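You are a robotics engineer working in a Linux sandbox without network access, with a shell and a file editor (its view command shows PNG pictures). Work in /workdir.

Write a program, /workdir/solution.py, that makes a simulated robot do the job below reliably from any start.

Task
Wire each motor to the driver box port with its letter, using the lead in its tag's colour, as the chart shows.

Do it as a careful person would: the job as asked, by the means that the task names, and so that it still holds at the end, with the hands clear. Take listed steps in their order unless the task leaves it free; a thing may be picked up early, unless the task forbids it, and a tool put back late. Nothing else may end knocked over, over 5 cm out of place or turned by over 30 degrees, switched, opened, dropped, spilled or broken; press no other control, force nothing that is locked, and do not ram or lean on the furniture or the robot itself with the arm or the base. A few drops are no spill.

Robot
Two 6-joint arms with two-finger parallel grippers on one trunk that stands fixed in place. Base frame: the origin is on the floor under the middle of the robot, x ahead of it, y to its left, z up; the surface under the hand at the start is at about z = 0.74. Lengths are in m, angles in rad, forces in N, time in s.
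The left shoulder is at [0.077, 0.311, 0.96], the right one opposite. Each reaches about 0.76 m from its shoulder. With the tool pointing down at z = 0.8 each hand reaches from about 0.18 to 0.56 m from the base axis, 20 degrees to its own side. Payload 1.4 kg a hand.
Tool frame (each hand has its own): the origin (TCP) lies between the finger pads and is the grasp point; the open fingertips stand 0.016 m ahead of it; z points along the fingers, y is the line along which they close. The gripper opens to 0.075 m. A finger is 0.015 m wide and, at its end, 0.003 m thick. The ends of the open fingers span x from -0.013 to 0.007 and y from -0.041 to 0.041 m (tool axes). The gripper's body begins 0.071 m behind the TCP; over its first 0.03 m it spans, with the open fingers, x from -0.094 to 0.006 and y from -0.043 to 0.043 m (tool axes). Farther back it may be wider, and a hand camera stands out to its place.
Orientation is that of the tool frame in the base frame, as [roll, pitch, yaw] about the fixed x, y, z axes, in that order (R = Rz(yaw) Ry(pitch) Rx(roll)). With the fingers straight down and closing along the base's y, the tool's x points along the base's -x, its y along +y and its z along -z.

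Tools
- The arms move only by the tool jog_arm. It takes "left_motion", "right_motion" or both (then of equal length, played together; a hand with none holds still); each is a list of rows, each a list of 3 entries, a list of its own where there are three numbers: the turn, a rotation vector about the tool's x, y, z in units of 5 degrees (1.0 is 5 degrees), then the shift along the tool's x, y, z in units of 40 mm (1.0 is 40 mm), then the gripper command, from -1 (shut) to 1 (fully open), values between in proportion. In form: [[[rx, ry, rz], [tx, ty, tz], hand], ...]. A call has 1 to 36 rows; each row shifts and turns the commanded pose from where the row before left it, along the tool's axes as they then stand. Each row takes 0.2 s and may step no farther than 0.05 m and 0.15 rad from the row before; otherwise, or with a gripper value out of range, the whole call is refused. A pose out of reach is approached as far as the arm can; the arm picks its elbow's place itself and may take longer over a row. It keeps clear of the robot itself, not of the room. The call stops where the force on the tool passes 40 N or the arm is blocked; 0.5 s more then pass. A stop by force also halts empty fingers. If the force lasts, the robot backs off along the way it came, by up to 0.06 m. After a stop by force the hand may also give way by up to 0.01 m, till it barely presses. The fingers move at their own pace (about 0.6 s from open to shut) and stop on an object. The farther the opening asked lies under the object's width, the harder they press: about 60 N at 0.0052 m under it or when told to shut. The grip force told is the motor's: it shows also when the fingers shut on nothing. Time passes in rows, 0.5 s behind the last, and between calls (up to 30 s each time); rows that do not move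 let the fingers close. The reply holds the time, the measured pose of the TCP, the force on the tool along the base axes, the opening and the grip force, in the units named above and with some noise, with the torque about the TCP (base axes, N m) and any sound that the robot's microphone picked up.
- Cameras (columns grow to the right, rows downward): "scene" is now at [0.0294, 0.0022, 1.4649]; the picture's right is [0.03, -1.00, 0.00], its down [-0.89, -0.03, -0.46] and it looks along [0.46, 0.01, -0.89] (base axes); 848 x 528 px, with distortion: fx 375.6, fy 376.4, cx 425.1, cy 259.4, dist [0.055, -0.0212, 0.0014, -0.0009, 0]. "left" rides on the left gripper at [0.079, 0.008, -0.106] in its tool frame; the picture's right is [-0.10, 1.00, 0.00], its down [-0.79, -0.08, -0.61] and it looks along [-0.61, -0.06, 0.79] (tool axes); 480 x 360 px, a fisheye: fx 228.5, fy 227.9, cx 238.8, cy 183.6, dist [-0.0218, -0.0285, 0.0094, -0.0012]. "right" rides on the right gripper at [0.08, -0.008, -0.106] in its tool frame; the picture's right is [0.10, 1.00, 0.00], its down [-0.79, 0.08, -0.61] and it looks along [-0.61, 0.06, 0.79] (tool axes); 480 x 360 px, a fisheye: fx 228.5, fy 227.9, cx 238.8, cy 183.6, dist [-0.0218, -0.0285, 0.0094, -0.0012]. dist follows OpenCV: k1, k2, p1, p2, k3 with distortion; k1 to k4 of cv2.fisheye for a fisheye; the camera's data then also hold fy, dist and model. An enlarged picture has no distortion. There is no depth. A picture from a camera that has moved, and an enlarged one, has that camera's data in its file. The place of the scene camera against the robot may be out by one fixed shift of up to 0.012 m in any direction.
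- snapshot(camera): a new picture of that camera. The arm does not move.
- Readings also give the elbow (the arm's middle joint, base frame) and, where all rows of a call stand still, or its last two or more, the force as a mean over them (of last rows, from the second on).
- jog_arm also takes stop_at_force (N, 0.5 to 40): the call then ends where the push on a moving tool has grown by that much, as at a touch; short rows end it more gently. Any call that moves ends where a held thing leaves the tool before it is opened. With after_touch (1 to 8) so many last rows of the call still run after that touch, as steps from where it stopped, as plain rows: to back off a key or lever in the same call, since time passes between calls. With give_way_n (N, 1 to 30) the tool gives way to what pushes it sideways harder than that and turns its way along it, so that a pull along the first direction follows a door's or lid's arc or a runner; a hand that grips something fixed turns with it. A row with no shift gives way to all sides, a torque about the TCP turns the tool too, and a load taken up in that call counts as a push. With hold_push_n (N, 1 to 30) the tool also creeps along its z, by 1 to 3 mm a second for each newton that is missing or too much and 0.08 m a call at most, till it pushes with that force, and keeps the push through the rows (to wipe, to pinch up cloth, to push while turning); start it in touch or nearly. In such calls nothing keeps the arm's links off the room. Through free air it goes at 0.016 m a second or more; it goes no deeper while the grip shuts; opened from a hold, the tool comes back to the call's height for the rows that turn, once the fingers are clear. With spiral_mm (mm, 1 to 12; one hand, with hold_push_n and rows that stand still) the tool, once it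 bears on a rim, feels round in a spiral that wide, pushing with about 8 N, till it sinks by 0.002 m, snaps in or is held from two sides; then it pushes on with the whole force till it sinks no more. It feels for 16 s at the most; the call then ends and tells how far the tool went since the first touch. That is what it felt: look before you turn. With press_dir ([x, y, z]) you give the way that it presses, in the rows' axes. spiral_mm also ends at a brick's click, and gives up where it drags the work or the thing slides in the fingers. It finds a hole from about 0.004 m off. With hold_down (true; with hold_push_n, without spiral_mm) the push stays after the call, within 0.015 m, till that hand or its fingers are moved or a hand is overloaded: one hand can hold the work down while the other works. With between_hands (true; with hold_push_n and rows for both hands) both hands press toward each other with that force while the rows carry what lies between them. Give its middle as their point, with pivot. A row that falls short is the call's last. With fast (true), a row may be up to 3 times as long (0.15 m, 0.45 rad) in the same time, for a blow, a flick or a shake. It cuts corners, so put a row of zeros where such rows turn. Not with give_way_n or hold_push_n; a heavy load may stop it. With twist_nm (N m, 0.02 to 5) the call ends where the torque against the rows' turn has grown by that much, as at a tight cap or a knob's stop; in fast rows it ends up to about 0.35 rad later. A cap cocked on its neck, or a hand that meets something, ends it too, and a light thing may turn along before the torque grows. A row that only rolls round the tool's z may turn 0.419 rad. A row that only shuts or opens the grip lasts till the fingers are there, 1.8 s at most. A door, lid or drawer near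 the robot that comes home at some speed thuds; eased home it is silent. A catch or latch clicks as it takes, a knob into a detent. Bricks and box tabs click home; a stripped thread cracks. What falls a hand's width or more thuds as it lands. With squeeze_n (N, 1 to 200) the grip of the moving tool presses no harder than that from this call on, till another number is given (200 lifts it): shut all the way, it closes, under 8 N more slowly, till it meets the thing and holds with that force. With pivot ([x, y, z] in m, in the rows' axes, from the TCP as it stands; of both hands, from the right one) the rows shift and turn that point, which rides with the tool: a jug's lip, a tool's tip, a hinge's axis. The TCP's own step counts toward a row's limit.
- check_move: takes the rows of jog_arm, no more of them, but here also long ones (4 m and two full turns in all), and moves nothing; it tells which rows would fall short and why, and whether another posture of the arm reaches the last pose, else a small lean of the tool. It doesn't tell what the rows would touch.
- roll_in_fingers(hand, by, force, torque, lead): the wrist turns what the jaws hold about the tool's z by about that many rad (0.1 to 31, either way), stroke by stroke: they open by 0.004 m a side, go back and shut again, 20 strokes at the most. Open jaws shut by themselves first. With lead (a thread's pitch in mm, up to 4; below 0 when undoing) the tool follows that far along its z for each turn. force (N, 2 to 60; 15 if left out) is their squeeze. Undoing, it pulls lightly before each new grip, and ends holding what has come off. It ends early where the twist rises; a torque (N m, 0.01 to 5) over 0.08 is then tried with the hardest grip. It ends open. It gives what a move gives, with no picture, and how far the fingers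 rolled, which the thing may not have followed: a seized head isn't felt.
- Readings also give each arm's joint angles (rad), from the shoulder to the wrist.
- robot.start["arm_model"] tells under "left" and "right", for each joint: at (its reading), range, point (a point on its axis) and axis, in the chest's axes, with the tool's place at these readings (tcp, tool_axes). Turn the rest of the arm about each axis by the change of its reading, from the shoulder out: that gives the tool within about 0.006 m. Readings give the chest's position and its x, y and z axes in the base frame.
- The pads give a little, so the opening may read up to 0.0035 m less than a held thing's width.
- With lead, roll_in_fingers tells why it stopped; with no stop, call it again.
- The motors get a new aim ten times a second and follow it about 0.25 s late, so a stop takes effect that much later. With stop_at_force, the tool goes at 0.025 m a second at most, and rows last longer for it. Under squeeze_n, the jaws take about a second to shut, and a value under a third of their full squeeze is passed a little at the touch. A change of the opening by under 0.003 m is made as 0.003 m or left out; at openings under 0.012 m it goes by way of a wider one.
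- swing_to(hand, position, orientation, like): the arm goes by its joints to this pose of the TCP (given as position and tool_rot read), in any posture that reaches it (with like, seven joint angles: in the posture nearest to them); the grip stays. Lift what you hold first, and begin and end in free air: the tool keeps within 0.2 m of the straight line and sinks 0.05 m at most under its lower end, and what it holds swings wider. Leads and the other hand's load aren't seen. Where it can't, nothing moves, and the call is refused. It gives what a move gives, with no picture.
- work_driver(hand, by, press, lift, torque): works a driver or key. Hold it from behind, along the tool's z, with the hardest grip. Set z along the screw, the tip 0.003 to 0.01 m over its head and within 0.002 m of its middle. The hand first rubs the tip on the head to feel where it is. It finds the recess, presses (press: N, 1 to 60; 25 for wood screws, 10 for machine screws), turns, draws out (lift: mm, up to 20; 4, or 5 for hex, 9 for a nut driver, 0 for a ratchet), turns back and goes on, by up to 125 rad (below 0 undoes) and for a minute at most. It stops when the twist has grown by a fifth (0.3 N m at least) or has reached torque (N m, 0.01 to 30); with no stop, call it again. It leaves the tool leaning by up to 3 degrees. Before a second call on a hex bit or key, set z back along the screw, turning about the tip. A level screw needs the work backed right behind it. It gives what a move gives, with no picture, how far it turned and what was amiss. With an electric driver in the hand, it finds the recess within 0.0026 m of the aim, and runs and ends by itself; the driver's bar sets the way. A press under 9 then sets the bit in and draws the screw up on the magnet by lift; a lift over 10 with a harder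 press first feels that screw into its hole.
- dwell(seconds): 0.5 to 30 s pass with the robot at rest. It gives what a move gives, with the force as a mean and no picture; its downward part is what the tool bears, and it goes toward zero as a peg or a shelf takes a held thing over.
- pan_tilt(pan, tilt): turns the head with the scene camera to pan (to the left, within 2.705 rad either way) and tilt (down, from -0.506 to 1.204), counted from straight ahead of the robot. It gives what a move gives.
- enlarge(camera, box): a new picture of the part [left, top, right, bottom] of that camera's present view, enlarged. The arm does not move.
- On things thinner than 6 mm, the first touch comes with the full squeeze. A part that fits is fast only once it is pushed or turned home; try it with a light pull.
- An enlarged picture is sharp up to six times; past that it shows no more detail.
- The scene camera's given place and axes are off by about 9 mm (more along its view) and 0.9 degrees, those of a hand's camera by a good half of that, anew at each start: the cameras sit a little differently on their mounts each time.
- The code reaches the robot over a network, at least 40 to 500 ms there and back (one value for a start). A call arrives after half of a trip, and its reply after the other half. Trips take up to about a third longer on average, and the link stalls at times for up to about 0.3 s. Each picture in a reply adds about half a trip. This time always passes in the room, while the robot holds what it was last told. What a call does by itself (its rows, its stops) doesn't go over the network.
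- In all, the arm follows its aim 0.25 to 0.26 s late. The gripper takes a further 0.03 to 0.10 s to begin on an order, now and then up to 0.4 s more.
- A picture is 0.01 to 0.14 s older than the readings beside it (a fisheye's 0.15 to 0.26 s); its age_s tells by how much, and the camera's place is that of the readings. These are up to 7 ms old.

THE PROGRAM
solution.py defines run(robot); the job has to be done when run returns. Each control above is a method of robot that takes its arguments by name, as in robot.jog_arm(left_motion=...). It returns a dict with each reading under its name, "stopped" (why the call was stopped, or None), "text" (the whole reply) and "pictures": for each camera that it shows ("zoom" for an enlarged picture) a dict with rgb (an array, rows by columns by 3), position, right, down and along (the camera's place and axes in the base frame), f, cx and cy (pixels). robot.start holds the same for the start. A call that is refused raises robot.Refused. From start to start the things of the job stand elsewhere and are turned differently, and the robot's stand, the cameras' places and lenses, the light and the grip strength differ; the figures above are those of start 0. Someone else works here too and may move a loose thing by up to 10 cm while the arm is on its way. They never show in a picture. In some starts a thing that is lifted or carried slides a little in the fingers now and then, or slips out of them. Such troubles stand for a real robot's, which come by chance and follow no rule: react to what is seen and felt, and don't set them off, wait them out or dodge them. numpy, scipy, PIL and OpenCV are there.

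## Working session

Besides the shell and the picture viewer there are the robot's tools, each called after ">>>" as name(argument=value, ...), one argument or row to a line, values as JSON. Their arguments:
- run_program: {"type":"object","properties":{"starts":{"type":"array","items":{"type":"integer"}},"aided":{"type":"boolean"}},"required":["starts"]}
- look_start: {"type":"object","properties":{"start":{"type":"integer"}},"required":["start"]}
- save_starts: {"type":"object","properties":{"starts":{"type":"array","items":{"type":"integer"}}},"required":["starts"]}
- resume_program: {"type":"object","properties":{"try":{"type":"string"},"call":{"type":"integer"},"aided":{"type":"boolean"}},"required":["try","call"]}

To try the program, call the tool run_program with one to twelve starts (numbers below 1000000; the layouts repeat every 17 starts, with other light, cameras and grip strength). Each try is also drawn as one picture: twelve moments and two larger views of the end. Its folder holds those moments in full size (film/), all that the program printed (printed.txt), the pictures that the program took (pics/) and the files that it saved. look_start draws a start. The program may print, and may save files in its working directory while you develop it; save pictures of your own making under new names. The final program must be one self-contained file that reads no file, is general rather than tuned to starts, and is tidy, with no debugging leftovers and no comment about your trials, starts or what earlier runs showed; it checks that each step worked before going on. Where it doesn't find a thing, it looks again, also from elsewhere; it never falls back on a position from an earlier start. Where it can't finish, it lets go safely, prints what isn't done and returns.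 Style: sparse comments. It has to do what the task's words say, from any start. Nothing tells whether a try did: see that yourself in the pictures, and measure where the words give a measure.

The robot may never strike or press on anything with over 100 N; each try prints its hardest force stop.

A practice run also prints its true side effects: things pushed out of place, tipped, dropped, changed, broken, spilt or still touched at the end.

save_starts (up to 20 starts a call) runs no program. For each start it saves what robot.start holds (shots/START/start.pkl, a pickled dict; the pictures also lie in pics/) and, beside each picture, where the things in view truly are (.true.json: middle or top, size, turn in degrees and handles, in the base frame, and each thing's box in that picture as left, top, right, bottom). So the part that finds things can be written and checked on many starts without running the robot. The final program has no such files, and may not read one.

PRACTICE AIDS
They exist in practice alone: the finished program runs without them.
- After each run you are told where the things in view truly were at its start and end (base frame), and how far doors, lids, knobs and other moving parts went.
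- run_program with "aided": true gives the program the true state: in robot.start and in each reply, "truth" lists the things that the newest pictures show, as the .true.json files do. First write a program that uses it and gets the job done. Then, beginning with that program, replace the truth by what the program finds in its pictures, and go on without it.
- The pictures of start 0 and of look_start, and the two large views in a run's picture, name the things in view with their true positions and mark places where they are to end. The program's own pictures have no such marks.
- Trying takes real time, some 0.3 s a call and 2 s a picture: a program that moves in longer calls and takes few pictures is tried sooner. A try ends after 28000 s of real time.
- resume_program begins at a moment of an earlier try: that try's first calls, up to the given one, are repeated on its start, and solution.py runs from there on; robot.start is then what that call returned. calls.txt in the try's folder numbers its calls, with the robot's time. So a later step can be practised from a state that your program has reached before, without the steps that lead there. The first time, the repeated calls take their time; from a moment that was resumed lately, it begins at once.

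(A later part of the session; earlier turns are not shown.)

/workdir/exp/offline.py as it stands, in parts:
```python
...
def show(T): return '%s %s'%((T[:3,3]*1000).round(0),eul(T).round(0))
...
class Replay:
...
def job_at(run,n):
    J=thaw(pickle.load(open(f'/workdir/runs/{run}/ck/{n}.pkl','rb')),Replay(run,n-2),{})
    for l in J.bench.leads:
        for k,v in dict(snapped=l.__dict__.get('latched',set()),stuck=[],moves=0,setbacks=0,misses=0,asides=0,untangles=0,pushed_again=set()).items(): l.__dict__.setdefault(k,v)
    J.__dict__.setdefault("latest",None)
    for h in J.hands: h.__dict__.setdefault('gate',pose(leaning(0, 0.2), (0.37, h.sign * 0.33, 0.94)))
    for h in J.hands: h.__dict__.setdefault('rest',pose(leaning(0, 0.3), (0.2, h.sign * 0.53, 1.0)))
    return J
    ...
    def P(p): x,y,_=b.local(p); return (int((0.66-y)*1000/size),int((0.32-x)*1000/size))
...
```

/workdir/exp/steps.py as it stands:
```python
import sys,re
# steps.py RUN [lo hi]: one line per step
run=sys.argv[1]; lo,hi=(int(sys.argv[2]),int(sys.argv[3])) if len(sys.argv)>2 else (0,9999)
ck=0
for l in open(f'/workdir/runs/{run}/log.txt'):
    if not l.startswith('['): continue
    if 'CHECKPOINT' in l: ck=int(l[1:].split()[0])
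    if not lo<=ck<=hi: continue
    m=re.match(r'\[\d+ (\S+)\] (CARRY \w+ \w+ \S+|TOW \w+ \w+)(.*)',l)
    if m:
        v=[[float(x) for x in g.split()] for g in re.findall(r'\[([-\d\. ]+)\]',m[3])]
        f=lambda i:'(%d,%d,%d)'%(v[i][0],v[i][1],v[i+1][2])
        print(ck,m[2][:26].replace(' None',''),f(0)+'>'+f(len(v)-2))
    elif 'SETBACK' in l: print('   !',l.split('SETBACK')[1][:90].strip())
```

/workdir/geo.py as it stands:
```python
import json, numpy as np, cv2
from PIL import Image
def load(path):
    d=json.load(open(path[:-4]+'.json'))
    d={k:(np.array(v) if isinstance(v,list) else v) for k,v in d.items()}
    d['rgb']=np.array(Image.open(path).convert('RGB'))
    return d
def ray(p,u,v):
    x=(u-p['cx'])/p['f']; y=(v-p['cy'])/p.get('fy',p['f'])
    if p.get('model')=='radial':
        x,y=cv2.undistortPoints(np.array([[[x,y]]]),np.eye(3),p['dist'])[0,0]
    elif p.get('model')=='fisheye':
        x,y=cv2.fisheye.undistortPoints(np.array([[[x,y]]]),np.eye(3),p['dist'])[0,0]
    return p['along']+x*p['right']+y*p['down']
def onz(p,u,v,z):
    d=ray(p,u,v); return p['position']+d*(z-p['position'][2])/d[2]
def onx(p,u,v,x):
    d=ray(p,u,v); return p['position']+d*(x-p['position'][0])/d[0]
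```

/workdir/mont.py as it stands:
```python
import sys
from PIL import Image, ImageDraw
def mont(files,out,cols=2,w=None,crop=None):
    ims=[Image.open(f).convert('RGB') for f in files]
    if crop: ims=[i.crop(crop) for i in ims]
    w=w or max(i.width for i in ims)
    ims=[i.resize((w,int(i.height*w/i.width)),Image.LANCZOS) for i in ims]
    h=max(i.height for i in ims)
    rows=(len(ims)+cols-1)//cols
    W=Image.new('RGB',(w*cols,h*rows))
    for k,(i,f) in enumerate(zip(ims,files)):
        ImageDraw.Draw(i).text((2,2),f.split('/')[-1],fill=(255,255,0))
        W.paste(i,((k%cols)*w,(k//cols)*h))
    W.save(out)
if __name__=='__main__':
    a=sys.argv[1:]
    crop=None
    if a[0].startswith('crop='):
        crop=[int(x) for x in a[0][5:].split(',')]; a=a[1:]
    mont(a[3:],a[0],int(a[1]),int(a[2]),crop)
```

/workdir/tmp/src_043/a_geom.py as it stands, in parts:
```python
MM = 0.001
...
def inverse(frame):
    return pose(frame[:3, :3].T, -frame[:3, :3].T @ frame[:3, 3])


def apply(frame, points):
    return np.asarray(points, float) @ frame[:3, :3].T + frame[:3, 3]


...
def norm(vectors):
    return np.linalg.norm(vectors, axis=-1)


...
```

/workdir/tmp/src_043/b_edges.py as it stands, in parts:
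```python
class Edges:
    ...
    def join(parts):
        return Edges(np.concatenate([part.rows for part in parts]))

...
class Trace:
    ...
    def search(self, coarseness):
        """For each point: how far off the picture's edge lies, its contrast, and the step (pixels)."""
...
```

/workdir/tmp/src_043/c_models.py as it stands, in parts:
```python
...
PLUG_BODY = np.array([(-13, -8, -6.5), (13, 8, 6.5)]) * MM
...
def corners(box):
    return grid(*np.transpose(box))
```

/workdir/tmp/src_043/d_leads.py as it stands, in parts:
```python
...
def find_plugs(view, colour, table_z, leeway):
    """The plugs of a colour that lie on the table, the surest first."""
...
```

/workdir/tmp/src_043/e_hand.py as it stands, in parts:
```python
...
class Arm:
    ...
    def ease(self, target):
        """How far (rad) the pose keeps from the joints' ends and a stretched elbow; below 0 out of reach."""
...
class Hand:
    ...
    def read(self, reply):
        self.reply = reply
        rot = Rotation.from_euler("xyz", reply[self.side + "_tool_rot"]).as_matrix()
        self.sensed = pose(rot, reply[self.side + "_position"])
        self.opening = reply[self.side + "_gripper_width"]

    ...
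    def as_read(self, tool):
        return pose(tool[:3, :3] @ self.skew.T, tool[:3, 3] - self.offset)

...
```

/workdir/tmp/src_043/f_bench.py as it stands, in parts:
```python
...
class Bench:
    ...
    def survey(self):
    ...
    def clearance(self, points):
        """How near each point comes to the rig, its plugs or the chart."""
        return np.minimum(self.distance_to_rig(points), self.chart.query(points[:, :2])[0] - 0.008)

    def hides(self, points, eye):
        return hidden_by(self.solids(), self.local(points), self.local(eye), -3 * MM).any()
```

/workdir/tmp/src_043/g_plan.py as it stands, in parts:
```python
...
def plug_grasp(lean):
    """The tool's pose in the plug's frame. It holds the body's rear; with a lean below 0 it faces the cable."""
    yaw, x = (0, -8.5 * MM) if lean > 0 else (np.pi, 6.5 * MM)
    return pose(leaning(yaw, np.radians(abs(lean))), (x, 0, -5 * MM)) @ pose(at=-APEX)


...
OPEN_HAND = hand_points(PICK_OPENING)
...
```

```bash
cd /workdir && cat exp/lib.py | head -20; cat > exp/t52.py <<'EOF'
exec(open('/workdir/exp/offline.py').read())
import sys
run=sys.argv[1]; col=sys.argv[2]
for n in map(int,sys.argv[3:]):
    J=job_at(run,n); b=J.bench; P=J.planner; _n=note; note=lambda *a:None
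    b.survey(); lead=[l for l in b.leads if l.colour==col][0]; b.find_plugs(lead)
    print(n,[show(inverse(b.rig)@p) for p in lead.plugs])
    pairs=P.pairs(lead,lead.plugs)
    for y,plug in pairs.items():
        if y!=lead.port: continue
        for hand in J.hands:
            out=[]
            for lean in (45,35,25,10,0.1,-10,-25):
                tool=plug@plug_grasp(lean); margins=2*MM+0.07*norm(OPEN_HAND)
                c=(b.clearance(apply(tool,OPEN_HAND))-margins); k=c.argmin()
                hid=b.hides(apply(plug,corners(PLUG_BODY)),(tool@hand.camera)[:3,3])
                out.append('%d: c%.0f%s e%.2f%s'%(lean,c[k]*1000,(OPEN_HAND[k]*1000).round().astype(int).tolist() if c[k]<0 else '',hand.arm.ease(hand.as_read(tool)),' hid' if hid else ''))
            print('  ',hand.side,' | '.join(out))
EOF
python3 exp/t52.py 033_start367 blue 202 233 282 319
```

```text
import sys; sys.path.insert(0,'/workdir')
import geo, pickle, glob, time, json
for f in sorted(glob.glob('/workdir/src/*.py')): exec(compile(open(f).read(),f,'exec'))
from PIL import Image
np.set_printoptions(precision=4,suppress=True,linewidth=200)
def overlay(view,model,frame,gain=1.3,scale=1):
    im=cv2.resize(np.clip(view.rgb*gain+view.blocked[...,None]*[0,0,40],0,255).astype('u1'),None,fx=scale,fy=scale,interpolation=cv2.INTER_CUBIC)
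    for e,l in model(apply(inverse(frame),view.eye)):
        if not len(e.rows): continue
        t=Trace(view,frame,e,l)
        if not len(t.points): continue
        off,st,step=t.search(1)
        for p,o,s,k in zip(t.pixels,off,st,step): cv2.circle(im,tuple(np.round(((p+0.5)*scale-0.5)*16).astype(int)),18,(0,255,255) if abs(o/k)<1.5 and s>7 else (255,0,255),-1,cv2.LINE_AA,4)
    return im
def tile(ims,out,cols=4):
    h=max(i.shape[0] for i in ims); w=max(i.shape[1] for i in ims); rows=(len(ims)+cols-1)//cols
    W=np.zeros((h*rows,w*cols,3),'u1')
    for k,i in enumerate(ims): W[(k//cols)*h:(k//cols)*h+i.shape[0],(k%cols)*w:(k%cols)*w+i.shape[1]]=i
    Image.fromarray(W).save(out)
def eul(T): return np.degrees(Rotation.from_matrix(T[:3,:3]).as_euler('xyz')).round(2)
202 ['[-12. 176.   6.] [ 0.  0. 86.]', '[-78. -50.   6.] [  0.   0. -30.]']
   left 45: c-13[97, 20, -114] e-1.00 | 35: c-9[79, -20, -126] e-1.00 | 25: c-8[103, -20, -114] e-1.00 | 10: c-8[12, -50, -66] e-1.00 | 0: c-7[-51, -28, -28] e0.16 | -10: c-7[-51, 28, -28] e0.94 hid | -25: c-8[9, 40, -71] e1.13 hid
   right 45: c-13[97, 20, -114] e1.19 hid | 35: c-9[79, -20, -126] e1.00 | 25: c-8[103, -20, -114] e0.74 | 10: c-8[12, -50, -66] e-1.00 | 0: c-7[-51, -28, -28] e-1.00 | -10: c-7[-51, 28, -28] e-1.00 | -25: c-8[9, 40, -71] e-1.00
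233 ['[-30. 159.   6.] [ 0.  0. 75.]', '[-81. -40.   6.] [  0.   0. -22.]']
   left 45: c-8[79, -20, -114] e-1.00 | 35: c-8[12, -50, -77] e-1.00 | 25: c-3[-24, -28, -22] e0.05 | 10: c-5[-13, -33, -30] e0.42 | 0: c-6[-73, -40, -64] e0.61 | -10: c-5[-13, 33, -30] e0.97 | -25: c-3[-13, 33, -30] e1.10 hid
   right 45: c-8[79, -20, -114] e1.45 | 35: c-8[12, -50, -77] e1.25 | 25: c-3[-24, -28, -22] e1.01 | 10: c-5[-13, -33, -30] e0.45 | 0: c-6[-73, -40, -64] e-1.00 | -10: c-5[-13, 33, -30] e-1.00 | -25: c-3[-13, 33, -30] e-1.00
282 ['[-31. 152.   6.] [ 0.  0. 77.]', '[-102.  -54.    6.] [  0.   0. -21.]']
   left 45: c-8[12, -50, -66] e-1.00 | 35: c-8[12, -50, -77] e-1.00 | 25: c-3[-13, -33, -30] e-1.00 | 10: c-5[-13, -33, -30] e0.25 | 0: c-5[-13, -33, -30] e0.44 | -10: c-4[-13, 33, -30] e0.95 | -25: c-3[-13, 33, -30] e1.11
   right 45: c-8[12, -50, -66] e1.46 hid | 35: c-8[12, -50, -77] e1.27 | 25: c-3[-13, -33, -30] e1.03 | 10: c-5[-13, -33, -30] e0.53 | 0: c-5[-13, -33, -30] e-1.00 | -10: c-4[-13, 33, -30] e-1.00 | -25: c-3[-13, 33, -30] e-1.00
319 ['[-57. 137.   6.] [ 0.  0. 71.]', '[-81. -39.   6.] [ 0.  0. -6.]']
   left 45: c19 e-1.00 | 35: c16 e-1.00 | 25: c17 e0.04 | 10: c14 e0.42 | 0: c-2[-100, -50, -66] e0.61 | -10: c10 e1.03 | -25: c2 e1.15
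   right 45: c19 e1.66 | 35: c16 e1.47 | 25: c17 e1.25 | 10: c14 e0.81 | 0: c-2[-100, -50, -66] e0.36 | -10: c10 e-1.00 | -25: c2 e-1.00
```

>>> run_program(
  starts=[741,758,775,792,809,826,737,754,746,763,747,764],
  aided=true,
)

```text
start 741: the program ran to its end; ended at 644 s after 494 calls; force stops 0; side effects: none; picture: runs/044_start741/film.png
truly, at the start (base frame, m): red lead middle [0.567, -0.348, 0.743]; red plug middle [0.663, -0.306, 0.746], turned -119.0 degrees; red plug middle [0.633, -0.358, 0.746], turned -119.0 degrees; yellow lead middle [0.41, 0.277, 0.743]; yellow plug middle [0.493, 0.341, 0.746], turned -70.0 degrees; yellow plug middle [0.514, 0.284, 0.746], turned -70.0 degrees; green lead middle [0.464, -0.456, 0.743]; green plug middle [0.522, -0.541, 0.746], turned -129.0 degrees; green plug middle [0.56, -0.494, 0.746], turned -129.0 degrees; blue lead middle [0.511, 0.161, 0.744]; blue plug middle [0.563, 0.072, 0.746], turned -88.0 degrees; blue plug middle [0.561, 0.132, 0.746], turned -88.0 degrees
truly, at the end (base frame, m): red lead middle [0.368, 0.005, 0.759]; red plug middle [0.447, 0.12, 0.776], turned -90.0 degrees; red plug middle [0.447, -0.081, 0.776], turned -90.0 degrees; yellow lead middle [0.35, 0.001, 0.759]; yellow plug middle [0.447, 0.042, 0.776], turned -90.0 degrees; yellow plug middle [0.447, -0.043, 0.776], turned -90.0 degrees; green lead middle [0.35, -0.2, 0.758]; green plug middle [0.447, -0.242, 0.776], turned -90.0 degrees; green plug middle [0.447, -0.157, 0.776], turned -90.0 degrees; blue lead middle [0.376, -0.199, 0.76]; blue plug middle [0.447, -0.32, 0.776], turned -90.0 degrees; blue plug middle [0.447, -0.119, 0.776], turned -90.0 degrees

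start 758: the program ran to its end; ended at 757 s after 631 calls; force stops 0; side effects: none; picture: runs/044_start758/film.png
truly, at the start (base frame, m): red lead middle [0.567, -0.348, 0.743]; red plug middle [0.663, -0.306, 0.746], turned -119.0 degrees; red plug middle [0.633, -0.358, 0.746], turned -119.0 degrees; yellow lead middle [0.41, 0.277, 0.743]; yellow plug middle [0.493, 0.341, 0.746], turned -70.0 degrees; yellow plug middle [0.514, 0.284, 0.746], turned -70.0 degrees; green lead middle [0.464, -0.456, 0.743]; green plug middle [0.522, -0.541, 0.746], turned -129.0 degrees; green plug middle [0.56, -0.494, 0.746], turned -129.0 degrees; blue lead middle [0.511, 0.161, 0.744]; blue plug middle [0.563, 0.072, 0.746], turned -88.0 degrees; blue plug middle [0.561, 0.132, 0.746], turned -88.0 degrees
truly, at the end (base frame, m): red lead middle [0.449, -0.228, 0.753]; red plug middle [0.457, -0.399, 0.747], turned 150.0 degrees; red plug middle [0.445, -0.087, 0.776], turned -71.0 degrees; yellow lead middle [0.35, 0.0, 0.759]; yellow plug middle [0.447, 0.042, 0.776], turned -90.0 degrees; yellow plug middle [0.446, -0.043, 0.776], turned -90.0 degrees; green lead middle [0.35, -0.2, 0.761]; green plug middle [0.447, -0.242, 0.776], turned -90.0 degrees; green plug middle [0.447, -0.157, 0.776], turned -90.0 degrees; blue lead middle [0.378, -0.196, 0.767]; blue plug middle [0.447, -0.32, 0.776], turned -90.0 degrees; blue plug middle [0.447, -0.12, 0.776], turned -87.0 degrees
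Trying again: the red lead is out of sight or reach
Trying again: the red lead is out of sight or reach
Trying again: the red lead is out of sight or reach
Trying again: the red lead is out of sight or reach
Trying again: the red lead is out of sight or reach
Trying again: the red lead is out of sight or reach
Trying again: the red lead is out of sight or reach
Trying again: the red lead is out of sight or reach
Trying again: the red lead is out of sight or reach
Trying again: the red lead is out of sight or reach
Trying again: the red lead is out of sight or reach
Trying again: the red lead is out of sight or reach
Trying again: the red lead is out of sight or reach
Trying again: the red lead is out of sight or reach
Trying again: the red lead is out of sight or reach
Trying again: the red lead is out of sight or reach
Trying again: the red lead is out of sight or reach
Trying again: the red lead is out of sight or reach
Trying again: the red lead is out of sight or reach
Trying again: the red lead is out of sight or reach
Trying again: the red lead is out of sight or reach
Trying again: the red lead is out of sight or reach
Trying again: the red lead is out of sight or reach
Trying again: the red lead is out of sight or reach
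Trying again: the red lead is out of sight or reach
Trying again: the red lead is out of sight or reach
Trying again: the red lead is out of sight or reach
Trying again: the red lead is out of sight or reach
Trying again: the red lead is out of sight or reach
Trying again: the red lead is out of sight or reach
Not done: motor X is not wired to port X with the red lead.

start 775: the program ran to its end; ended at 720 s after 492 calls; force stops 0; side effects: none; picture: runs/044_start775/film.png
truly, at the start (base frame, m): red lead middle [0.567, -0.348, 0.743]; red plug middle [0.663, -0.306, 0.746], turned -119.0 degrees; red plug middle [0.633, -0.358, 0.746], turned -119.0 degrees; yellow lead middle [0.41, 0.277, 0.743]; yellow plug middle [0.493, 0.341, 0.746], turned -70.0 degrees; yellow plug middle [0.514, 0.284, 0.746], turned -70.0 degrees; green lead middle [0.464, -0.456, 0.743]; green plug middle [0.522, -0.541, 0.746], turned -129.0 degrees; green plug middle [0.56, -0.494, 0.746], turned -129.0 degrees; blue lead middle [0.511, 0.161, 0.744]; blue plug middle [0.563, 0.072, 0.746], turned -88.0 degrees; blue plug middle [0.561, 0.132, 0.746], turned -88.0 degrees
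truly, at the end (base frame, m): red lead middle [0.368, 0.005, 0.759]; red plug middle [0.447, 0.12, 0.776], turned -90.0 degrees; red plug middle [0.447, -0.081, 0.776], turned -90.0 degrees; yellow lead middle [0.35, 0.0, 0.759]; yellow plug middle [0.447, 0.042, 0.776], turned -90.0 degrees; yellow plug middle [0.447, -0.043, 0.776], turned -90.0 degrees; green lead middle [0.35, -0.201, 0.759]; green plug middle [0.447, -0.242, 0.776], turned -90.0 degrees; green plug middle [0.447, -0.157, 0.776], turned -90.0 degrees; blue lead middle [0.376, -0.199, 0.76]; blue plug middle [0.447, -0.32, 0.776], turned -90.0 degrees; blue plug middle [0.447, -0.119, 0.776], turned -90.0 degrees

start 792: the program ran to its end; ended at 599 s after 482 calls; force stops 0; side effects: none; picture: runs/044_start792/film.png
truly, at the start (base frame, m): red lead middle [0.567, -0.348, 0.743]; red plug middle [0.663, -0.306, 0.746], turned -119.0 degrees; red plug middle [0.633, -0.358, 0.746], turned -119.0 degrees; yellow lead middle [0.41, 0.277, 0.743]; yellow plug middle [0.493, 0.341, 0.746], turned -70.0 degrees; yellow plug middle [0.514, 0.284, 0.746], turned -70.0 degrees; green lead middle [0.464, -0.456, 0.743]; green plug middle [0.522, -0.541, 0.746], turned -129.0 degrees; green plug middle [0.56, -0.494, 0.746], turned -129.0 degrees; blue lead middle [0.511, 0.161, 0.744]; blue plug middle [0.563, 0.072, 0.746], turned -88.0 degrees; blue plug middle [0.561, 0.132, 0.746], turned -88.0 degrees
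truly, at the end (base frame, m): red lead middle [0.368, 0.005, 0.759]; red plug middle [0.447, 0.12, 0.776], turned -90.0 degrees; red plug middle [0.447, -0.081, 0.776], turned -90.0 degrees; yellow lead middle [0.35, 0.0, 0.759]; yellow plug middle [0.447, 0.042, 0.776], turned -89.0 degrees; yellow plug middle [0.447, -0.043, 0.776], turned -90.0 degrees; green lead middle [0.35, -0.201, 0.759]; green plug middle [0.447, -0.242, 0.776], turned -90.0 degrees; green plug middle [0.447, -0.157, 0.776], turned -90.0 degrees; blue lead middle [0.376, -0.199, 0.76]; blue plug middle [0.447, -0.32, 0.776], turned -90.0 degrees; blue plug middle [0.447, -0.119, 0.776], turned -90.0 degrees

start 809: the program ran to its end; ended at 782 s after 481 calls; force stops 0; side effects: none; picture: runs/044_start809/film.png
truly, at the start (base frame, m): red lead middle [0.567, -0.348, 0.743]; red plug middle [0.663, -0.306, 0.746], turned -119.0 degrees; red plug middle [0.633, -0.358, 0.746], turned -119.0 degrees; yellow lead middle [0.41, 0.277, 0.743]; yellow plug middle [0.493, 0.341, 0.746], turned -70.0 degrees; yellow plug middle [0.514, 0.284, 0.746], turned -70.0 degrees; green lead middle [0.464, -0.456, 0.743]; green plug middle [0.522, -0.541, 0.746], turned -129.0 degrees; green plug middle [0.56, -0.494, 0.746], turned -129.0 degrees; blue lead middle [0.511, 0.161, 0.744]; blue plug middle [0.563, 0.072, 0.746], turned -88.0 degrees; blue plug middle [0.561, 0.132, 0.746], turned -88.0 degrees
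truly, at the end (base frame, m): red lead middle [0.368, 0.005, 0.759]; red plug middle [0.447, 0.12, 0.776], turned -90.0 degrees; red plug middle [0.447, -0.081, 0.776], turned -90.0 degrees; yellow lead middle [0.35, 0.0, 0.759]; yellow plug middle [0.447, 0.042, 0.776], turned -90.0 degrees; yellow plug middle [0.447, -0.043, 0.776], turned -90.0 degrees; green lead middle [0.35, -0.201, 0.758]; green plug middle [0.447, -0.242, 0.776], turned -90.0 degrees; green plug middle [0.447, -0.157, 0.775], turned -90.0 degrees; blue lead middle [0.376, -0.2, 0.76]; blue plug middle [0.446, -0.32, 0.776], turned -89.0 degrees; blue plug middle [0.447, -0.119, 0.776], turned -90.0 degrees

start 826: the program ran to its end; ended at 592 s after 474 calls; force stops 0; side effects: none; picture: runs/044_start826/film.png
truly, at the start (base frame, m): red lead middle [0.567, -0.348, 0.743]; red plug middle [0.663, -0.306, 0.746], turned -119.0 degrees; red plug middle [0.633, -0.358, 0.746], turned -119.0 degrees; yellow lead middle [0.41, 0.277, 0.743]; yellow plug middle [0.493, 0.341, 0.746], turned -70.0 degrees; yellow plug middle [0.514, 0.284, 0.746], turned -70.0 degrees; green lead middle [0.464, -0.456, 0.743]; green plug middle [0.522, -0.541, 0.746], turned -129.0 degrees; green plug middle [0.56, -0.494, 0.746], turned -129.0 degrees; blue lead middle [0.511, 0.161, 0.744]; blue plug middle [0.563, 0.072, 0.746], turned -88.0 degrees; blue plug middle [0.561, 0.132, 0.746], turned -88.0 degrees
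truly, at the end (base frame, m): red lead middle [0.368, 0.004, 0.759]; red plug middle [0.447, 0.12, 0.776], turned -90.0 degrees; red plug middle [0.447, -0.081, 0.776], turned -90.0 degrees; yellow lead middle [0.35, 0.0, 0.76]; yellow plug middle [0.447, 0.042, 0.776], turned -90.0 degrees; yellow plug middle [0.447, -0.043, 0.776], turned -90.0 degrees; green lead middle [0.35, -0.201, 0.758]; green plug middle [0.447, -0.242, 0.776], turned -90.0 degrees; green plug middle [0.446, -0.157, 0.776], turned -89.0 degrees; blue lead middle [0.376, -0.199, 0.76]; blue plug middle [0.447, -0.32, 0.776], turned -90.0 degrees; blue plug middle [0.447, -0.119, 0.776], turned -90.0 degrees

start 737: the program ran to its end; ended at 588 s after 410 calls; force stops 0; side effects: none; picture: runs/044_start737/film.png
truly, at the start (base frame, m): red lead middle [0.512, -0.297, 0.744]; red plug middle [0.609, -0.265, 0.746], turned -89.0 degrees; red plug middle [0.613, -0.318, 0.746], turned -85.0 degrees; yellow lead middle [0.446, 0.4, 0.743]; yellow plug middle [0.526, 0.465, 0.746], turned -68.0 degrees; yellow plug middle [0.549, 0.409, 0.746], turned -68.0 degrees; green lead middle [0.484, -0.358, 0.744]; green plug middle [0.556, -0.432, 0.746], turned -119.0 degrees; green plug middle [0.586, -0.379, 0.747], turned -118.0 degrees; blue lead middle [0.558, 0.285, 0.743]; blue plug middle [0.664, 0.265, 0.746], turned -75.0 degrees; blue plug middle [0.649, 0.323, 0.746], turned -75.0 degrees
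truly, at the end (base frame, m): red lead middle [0.412, 0.119, 0.759]; red plug middle [0.497, 0.22, 0.776], turned -90.0 degrees; red plug middle [0.497, 0.019, 0.776], turned -90.0 degrees; yellow lead middle [0.4, 0.1, 0.759]; yellow plug middle [0.497, 0.142, 0.776], turned -90.0 degrees; yellow plug middle [0.497, 0.057, 0.776], turned -90.0 degrees; green lead middle [0.4, -0.099, 0.759]; green plug middle [0.497, -0.142, 0.776], turned -90.0 degrees; green plug middle [0.497, -0.057, 0.776], turned -90.0 degrees; blue lead middle [0.413, -0.115, 0.759]; blue plug middle [0.497, -0.22, 0.776], turned -90.0 degrees; blue plug middle [0.497, -0.019, 0.776], turned -90.0 degrees

start 754: the program ran to its end; ended at 620 s after 435 calls; force stops 0; side effects: none; picture: runs/044_start754/film.png
truly, at the start (base frame, m): red lead middle [0.512, -0.297, 0.744]; red plug middle [0.609, -0.266, 0.746], turned -89.0 degrees; red plug middle [0.613, -0.318, 0.746], turned -85.0 degrees; yellow lead middle [0.446, 0.399, 0.743]; yellow plug middle [0.526, 0.465, 0.746], turned -68.0 degrees; yellow plug middle [0.549, 0.409, 0.746], turned -68.0 degrees; green lead middle [0.484, -0.358, 0.744]; green plug middle [0.556, -0.432, 0.746], turned -119.0 degrees; green plug middle [0.586, -0.379, 0.747], turned -118.0 degrees; blue lead middle [0.558, 0.284, 0.743]; blue plug middle [0.664, 0.265, 0.746], turned -75.0 degrees; blue plug middle [0.649, 0.322, 0.746], turned -75.0 degrees
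truly, at the end (base frame, m): red lead middle [0.412, 0.119, 0.759]; red plug middle [0.497, 0.22, 0.776], turned -90.0 degrees; red plug middle [0.497, 0.019, 0.776], turned -90.0 degrees; yellow lead middle [0.4, 0.099, 0.759]; yellow plug middle [0.497, 0.142, 0.776], turned -90.0 degrees; yellow plug middle [0.497, 0.057, 0.776], turned -90.0 degrees; green lead middle [0.4, -0.099, 0.759]; green plug middle [0.497, -0.142, 0.776], turned -90.0 degrees; green plug middle [0.497, -0.057, 0.776], turned -90.0 degrees; blue lead middle [0.414, -0.114, 0.76]; blue plug middle [0.497, -0.22, 0.776], turned -90.0 degrees; blue plug middle [0.497, -0.019, 0.776], turned -90.0 degrees

start 746: the program ran to its end; ended at 663 s after 483 calls; force stops 0; side effects: none; picture: runs/044_start746/film.png
truly, at the start (base frame, m): red lead middle [0.537, -0.317, 0.744]; red plug middle [0.613, -0.248, 0.746], turned -64.0 degrees; red plug middle [0.639, -0.302, 0.746], turned -64.0 degrees; yellow lead middle [0.436, 0.363, 0.743]; yellow plug middle [0.54, 0.366, 0.746], turned -105.0 degrees; yellow plug middle [0.524, 0.308, 0.746], turned -105.0 degrees; green lead middle [0.485, -0.355, 0.743]; green plug middle [0.586, -0.373, 0.746], turned -83.0 degrees; green plug middle [0.579, -0.313, 0.746], turned -83.0 degrees; blue lead middle [0.566, 0.351, 0.745]; blue plug middle [0.667, 0.321, 0.746], turned -84.0 degrees; blue plug middle [0.66, 0.381, 0.746], turned -84.0 degrees
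truly, at the end (base frame, m): red lead middle [0.412, 0.119, 0.759]; red plug middle [0.497, 0.22, 0.776], turned -90.0 degrees; red plug middle [0.497, 0.019, 0.776], turned -90.0 degrees; yellow lead middle [0.4, 0.099, 0.759]; yellow plug middle [0.497, 0.142, 0.776], turned -90.0 degrees; yellow plug middle [0.497, 0.057, 0.776], turned -90.0 degrees; green lead middle [0.4, -0.1, 0.758]; green plug middle [0.497, -0.142, 0.776], turned -90.0 degrees; green plug middle [0.497, -0.057, 0.776], turned -90.0 degrees; blue lead middle [0.412, -0.116, 0.758]; blue plug middle [0.497, -0.22, 0.776], turned -90.0 degrees; blue plug middle [0.497, -0.019, 0.776], turned -90.0 degrees
Trying again: the fingers do not get around the yellow plug

start 763: the program ran to its end; ended at 543 s after 481 calls; force stops 0; side effects: none; picture: runs/044_start763/film.png
truly, at the start (base frame, m): red lead middle [0.537, -0.317, 0.744]; red plug middle [0.613, -0.248, 0.746], turned -64.0 degrees; red plug middle [0.639, -0.302, 0.746], turned -64.0 degrees; yellow lead middle [0.436, 0.363, 0.743]; yellow plug middle [0.54, 0.366, 0.746], turned -105.0 degrees; yellow plug middle [0.524, 0.308, 0.746], turned -105.0 degrees; green lead middle [0.485, -0.355, 0.743]; green plug middle [0.586, -0.373, 0.746], turned -83.0 degrees; green plug middle [0.579, -0.313, 0.746], turned -83.0 degrees; blue lead middle [0.566, 0.351, 0.745]; blue plug middle [0.667, 0.321, 0.746], turned -84.0 degrees; blue plug middle [0.66, 0.381, 0.746], turned -84.0 degrees
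truly, at the end (base frame, m): red lead middle [0.412, 0.119, 0.759]; red plug middle [0.497, 0.22, 0.776], turned -90.0 degrees; red plug middle [0.497, 0.019, 0.776], turned -90.0 degrees; yellow lead middle [0.4, 0.098, 0.759]; yellow plug middle [0.497, 0.142, 0.776], turned -90.0 degrees; yellow plug middle [0.497, 0.057, 0.776], turned -90.0 degrees; green lead middle [0.4, -0.099, 0.758]; green plug middle [0.497, -0.142, 0.776], turned -90.0 degrees; green plug middle [0.497, -0.057, 0.776], turned -90.0 degrees; blue lead middle [0.412, -0.117, 0.757]; blue plug middle [0.497, -0.22, 0.776], turned -90.0 degrees; blue plug middle [0.497, -0.019, 0.776], turned -89.0 degrees

start 747: the program ran to its end; ended at 574 s after 442 calls; force stops 0; side effects: none; picture: runs/044_start747/film.png
truly, at the start (base frame, m): red lead middle [0.499, -0.329, 0.744]; red plug middle [0.607, -0.307, 0.746], turned -116.0 degrees; red plug middle [0.58, -0.361, 0.746], turned -116.0 degrees; yellow lead middle [0.362, 0.322, 0.744]; yellow plug middle [0.464, 0.32, 0.746], turned -108.0 degrees; yellow plug middle [0.448, 0.263, 0.747], turned -110.0 degrees; green lead middle [0.485, -0.4, 0.743]; green plug middle [0.559, -0.472, 0.746], turned -118.0 degrees; green plug middle [0.586, -0.419, 0.746], turned -118.0 degrees; blue lead middle [0.431, 0.287, 0.743]; blue plug middle [0.516, 0.229, 0.746], turned -107.0 degrees; blue plug middle [0.535, 0.286, 0.746], turned -108.0 degrees
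truly, at the end (base frame, m): red lead middle [0.366, 0.058, 0.759]; red plug middle [0.447, 0.17, 0.776], turned -90.0 degrees; red plug middle [0.447, -0.031, 0.776], turned -90.0 degrees; yellow lead middle [0.35, 0.048, 0.759]; yellow plug middle [0.447, 0.092, 0.776], turned -90.0 degrees; yellow plug middle [0.447, 0.007, 0.776], turned -90.0 degrees; green lead middle [0.35, -0.15, 0.759]; green plug middle [0.447, -0.192, 0.776], turned -90.0 degrees; green plug middle [0.446, -0.107, 0.776], turned -89.0 degrees; blue lead middle [0.362, -0.17, 0.759]; blue plug middle [0.447, -0.27, 0.776], turned -90.0 degrees; blue plug middle [0.447, -0.069, 0.776], turned -90.0 degrees

start 764: the program ran to its end; ended at 507 s after 432 calls; force stops 0; side effects: none; picture: runs/044_start764/film.png
truly, at the start (base frame, m): red lead middle [0.499, -0.329, 0.744]; red plug middle [0.607, -0.307, 0.746], turned -116.0 degrees; red plug middle [0.58, -0.361, 0.746], turned -116.0 degrees; yellow lead middle [0.362, 0.322, 0.744]; yellow plug middle [0.464, 0.32, 0.746], turned -108.0 degrees; yellow plug middle [0.448, 0.263, 0.747], turned -110.0 degrees; green lead middle [0.485, -0.4, 0.743]; green plug middle [0.559, -0.472, 0.746], turned -118.0 degrees; green plug middle [0.586, -0.419, 0.746], turned -118.0 degrees; blue lead middle [0.431, 0.287, 0.743]; blue plug middle [0.516, 0.229, 0.746], turned -107.0 degrees; blue plug middle [0.535, 0.286, 0.746], turned -108.0 degrees
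truly, at the end (base frame, m): red lead middle [0.366, 0.058, 0.759]; red plug middle [0.447, 0.17, 0.776], turned -90.0 degrees; red plug middle [0.447, -0.031, 0.776], turned -90.0 degrees; yellow lead middle [0.35, 0.047, 0.759]; yellow plug middle [0.447, 0.092, 0.776], turned -90.0 degrees; yellow plug middle [0.447, 0.007, 0.776], turned -90.0 degrees; green lead middle [0.35, -0.149, 0.759]; green plug middle [0.447, -0.192, 0.776], turned -90.0 degrees; green plug middle [0.447, -0.107, 0.776], turned -90.0 degrees; blue lead middle [0.362, -0.17, 0.759]; blue plug middle [0.447, -0.27, 0.776], turned -90.0 degrees; blue plug middle [0.447, -0.069, 0.776], turned -90.0 degrees
```

```bash
cd /workdir; python3 exp/steps.py 044_start758 0 460 | grep -v "out of sight"; grep -c "draw out" runs/044_*/log.txt | tr '\n' ' ' | sed 's/runs.044_start//g;s/.log.txt//g'; echo; grep -n "draw out" runs/044_start758/log.txt; python3 - <<'EOF'
import glob,re
for d in sorted(glob.glob('/workdir/runs/044*_start*/log.txt')):
    s=int(re.search(r'start(\d+)',d)[1])
    print(s,s%17,' '.join((m[2][0]+('t' if m[1]=='TOW' else 'l' if m[3]=='None' else 'P')) for m in re.finditer(r'(TOW|CARRY) (\w+) \w+ (\S+)',open(d).read())))
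EOF
```

```text
17 TOW green right (-23,-304,-175)>(-154,-471,-115)
32 TOW red right (71,-305,179)>(-125,-377,170)
46 TOW red right (-127,-377,162)>(-173,-300,131)
60 CARRY red right (3,-289,-53)>(-80,66,45)
77 TOW red right (-141,-67,-119)>(-165,-24,-145)
92 CARRY red right 0.019 (-66,-115,-67)>(-58,19,0)
131 TOW yellow left (-80,332,-163)>(-186,572,124)
146 TOW blue left (35,330,-178)>(-135,391,-143)
160 CARRY blue left (2,292,37)>(-80,-26,-45)
177 CARRY blue right (-75,-23,-25)>(-65,-66,-45)
196 TOW blue left (-127,82,120)>(-196,140,110)
213 CARRY blue left (-93,19,1)>(-80,-46,-45)
230 CARRY blue right -0.019 (-53,141,72)>(-58,-19,0)
266 CARRY blue right -0.22 (-66,-64,4)>(-58,-220,0)
357 CARRY yellow left 0.057 (-91,444,-45)>(-58,57,0)
396 CARRY yellow left 0.142000 (-119,260,67)>(-58,142,0)
435 CARRY green right -0.057 (-24,-394,27)>(-58,-57,0)
737:0 741:2 746:0 747:0 754:0 758:2 763:0 764:0 775:0 792:1 809:1 826:1 
115:[186 260s]  draw out True
181:[291 383s]  draw out True
737 6 gl gt rl rl rl rP bt bl bP bP rP yP yP gP gP
741 10 gt rt rt rl rt rP yt bt bt bl bt bl bl bP bP rP yP yP gP gP
746 15 gt rl rl rl rP yt bl bl bl bP bP rP yt yP yP yP gP gP
747 16 gt rt rl rP yt bl yl bl bP bP rP yP rP yP gP gP
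754 6 gl gt rl rl rl rP bt bt bl bP bP rP yP yP gP gP
758 10 gt rt rt rl rt rP yt bt bl bl bt bl bP bP yP yP gP gP
763 15 gt rl rl rl rP yt bl bl bl bP bP rP yP yP gP gP
764 16 gt rt rl rP yt yl yt yt bl bP bP rP yP yP gP gP
775 10 gt rt rt rt rl rt rP yt bt bl bt bl bP bP rP yP yP gP gP
792 10 gt rt rl rt rP yt bt bt bt bl bl bt bP bP rP yP yP gP gP
809 10 gt rt rt rl rt rP yt bt bl bt bl bP bP rP yP yP gP gP
826 10 gt rt rt rl rt rP yt bt bl bt bl bP bP rP yP yP gP gP
```

```bash
cd /workdir && P=runs/044_start758/p; sed -n '/^\[266 /,/^\[31[0-9] /p' runs/044_start758/log.txt | cut -c1-170 | grep -v "short \|offset\| rig " | head -30; F=$(ls $P/02[6-9]*_right.jpg $P/030*_right.jpg | head -9); python3 mont.py tmp/a.png 4 400 $P/0229_scene.jpg $P/0265_scene.jpg $P/0266_scene.jpg $F
```

```text
[266 361s] CHECKPOINT 266 
[266 361s] plug blue [-66.5 -64.3   6.3] [-2.3 -0.5  4.5] 0.89 0.96
[267 361s] CARRY blue right -0.22 [-66.5 -64.3   6.5] [0.  0.  4.5] [-66.5 -64.3  55. ] [0.  0.  4.5] [ -80. -200.   55.] [0. 0. 0.] [ -58. -220.   36.] [0. 0. 0.]
[269 366s]  seen [ 2.6  2.8 -2.2] [ 0.2 -0.9  0.9] 1.00 0.94
[271 368s]  plug 0.97 0.93 [ 0.5 -0.5  5.6] miss [ 1.   0.3 19.5]
[276 371s]  plug 1.00 0.68 [ 0.1 -0.7 13.8] miss [ 6.2 -5.6  3.1]
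[281 375s]  plug 0.78 0.73 [ 0.6 -0.3 16.5] miss [ 4.4 -5.8  2.4]
[286 378s]  plug 0.84 0.72 [ 1.  -0.4 17.5] miss [ 3.7 -4.1  2.4]
[291 383s]  draw out True
[294 386s]   held [-3.9  0.1 -1.9] [-0.4  2.1 -0. ] 1.00 30 0.0146
[297 388s]   held [-3.9  0.  -2. ] [-1.4  2.   0. ] 1.00 37 0.0146
[297 388s]   place [-48.1   1.8   2.1] [-1.   0.5  0. ] TRUE [ 398. -319.  778.] -89.0 89
[300 391s]   held [-2.5  0.2 -2.3] [-0.3  1.4  0.1] 1.00 41 0.0146
[300 391s]   place [-18.5  -0.6  -0.3] [ 1.  -0.4  0.2] TRUE [ 426. -321.  775.] -89.0 90
[301 392s]   near [-16.5   0.4  -0.2] [-16.5   0.4  -0.2] [ 0.5 -0.   0.3] TRUE [ 428. -321.  776.] -89.0 89
[303 393s]   near [-16.1  -0.4  -0.5] [-16.1  -0.4  -0.5] [ 0.6 -0.   0.2] TRUE [ 429. -321.  776.] -89.0 89
[305 394s]   near [-12.1  -0.5   0.8] [-12.1  -0.5   0.7] [ 0.5 -0.2  0.2] TRUE [ 433. -321.  777.] -89.0 89
[307 395s]   near [-12.5  -0.3  -0.1] [-12.5  -0.3  -0.1] [ 0.5 -0.1  0.2] TRUE [ 432. -321.  776.] -89.0 89
[309 396s]   near [-11.3   0.2   0.6] [-11.3   0.1   0.6] [ 0.5 -0.2  0.2] TRUE [ 433. -321.  777.] -89.0 89
```

View /workdir/tmp/a.png

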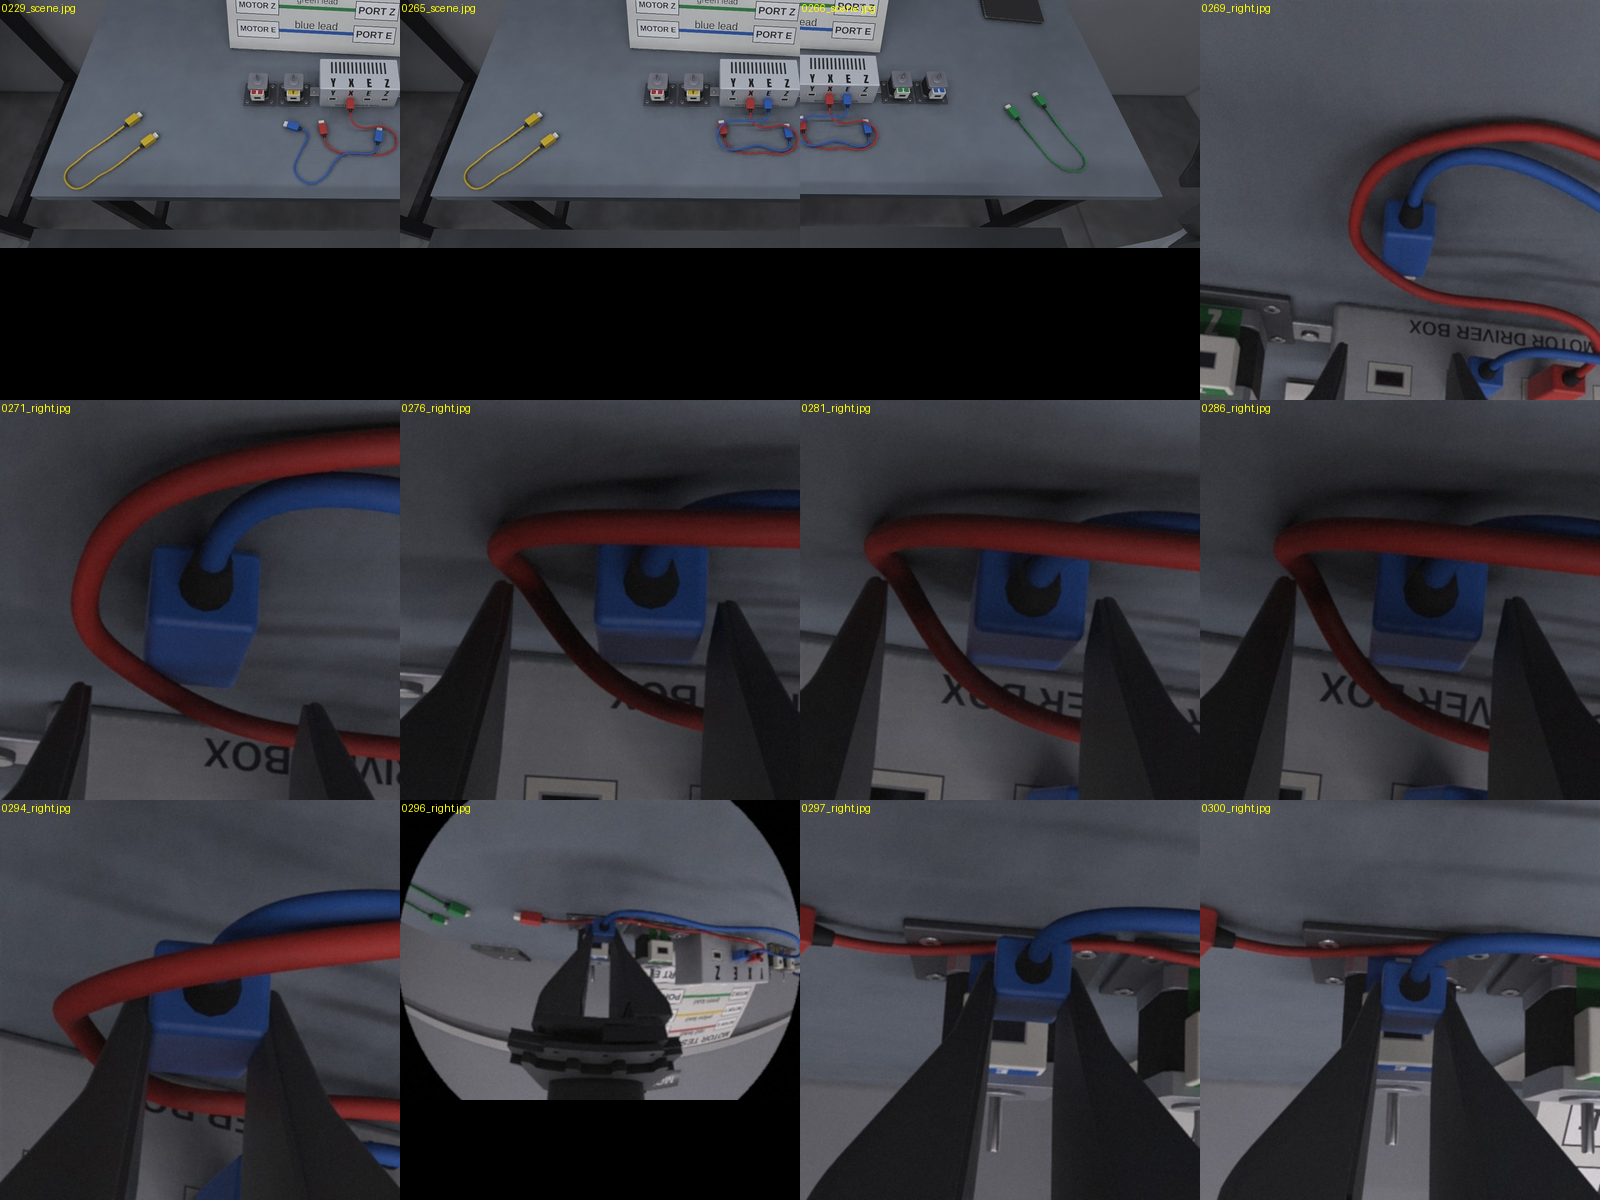

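```bash
cd /workdir && cat > exp/t53.py <<'EOF'
# t53.py runs... : survey picture (rig part) before the blue (or second) plug goes to its motor
import sys,glob,re
from PIL import Image,ImageDraw
ims=[]
for d in [d for a in sys.argv[2:] for d in sorted(glob.glob(f'/workdir/runs/{a}*'))]:
    ck=None; hit=None
    for l in open(d+'/log.txt'):
        if 'CHECKPOINT' in l: ck=int(l[1:].split()[0])
        if re.search(sys.argv[1],l): hit=ck; break
    if hit is None: continue
    a=Image.open(f'{d}/p/{hit-1:04d}_scene.jpg').crop((480,150,848,430)); b=Image.open(f'{d}/p/{hit:04d}_scene.jpg').crop((0,150,368,430))
    im=Image.new('RGB',(660,280)); im.paste(a,(0,0)); im.paste(b.crop((75,0,368,280)),(368,0)); im=im.resize((400,170))
    s=int(d.split('start')[1]); ImageDraw.Draw(im).text((3,3),f'{s} L{s%17} {hit}',fill='yellow'); ims.append(im)
W=Image.new('RGB',(1600,170*((len(ims)+3)//4)))
for k,i in enumerate(ims): W.paste(i,(k%4*400,k//4*170))
W.save('/workdir/tmp/a.png')
EOF
python3 exp/t53.py "CARRY blue \w+ -0.019" 044 033
```

```text
(no output)
```

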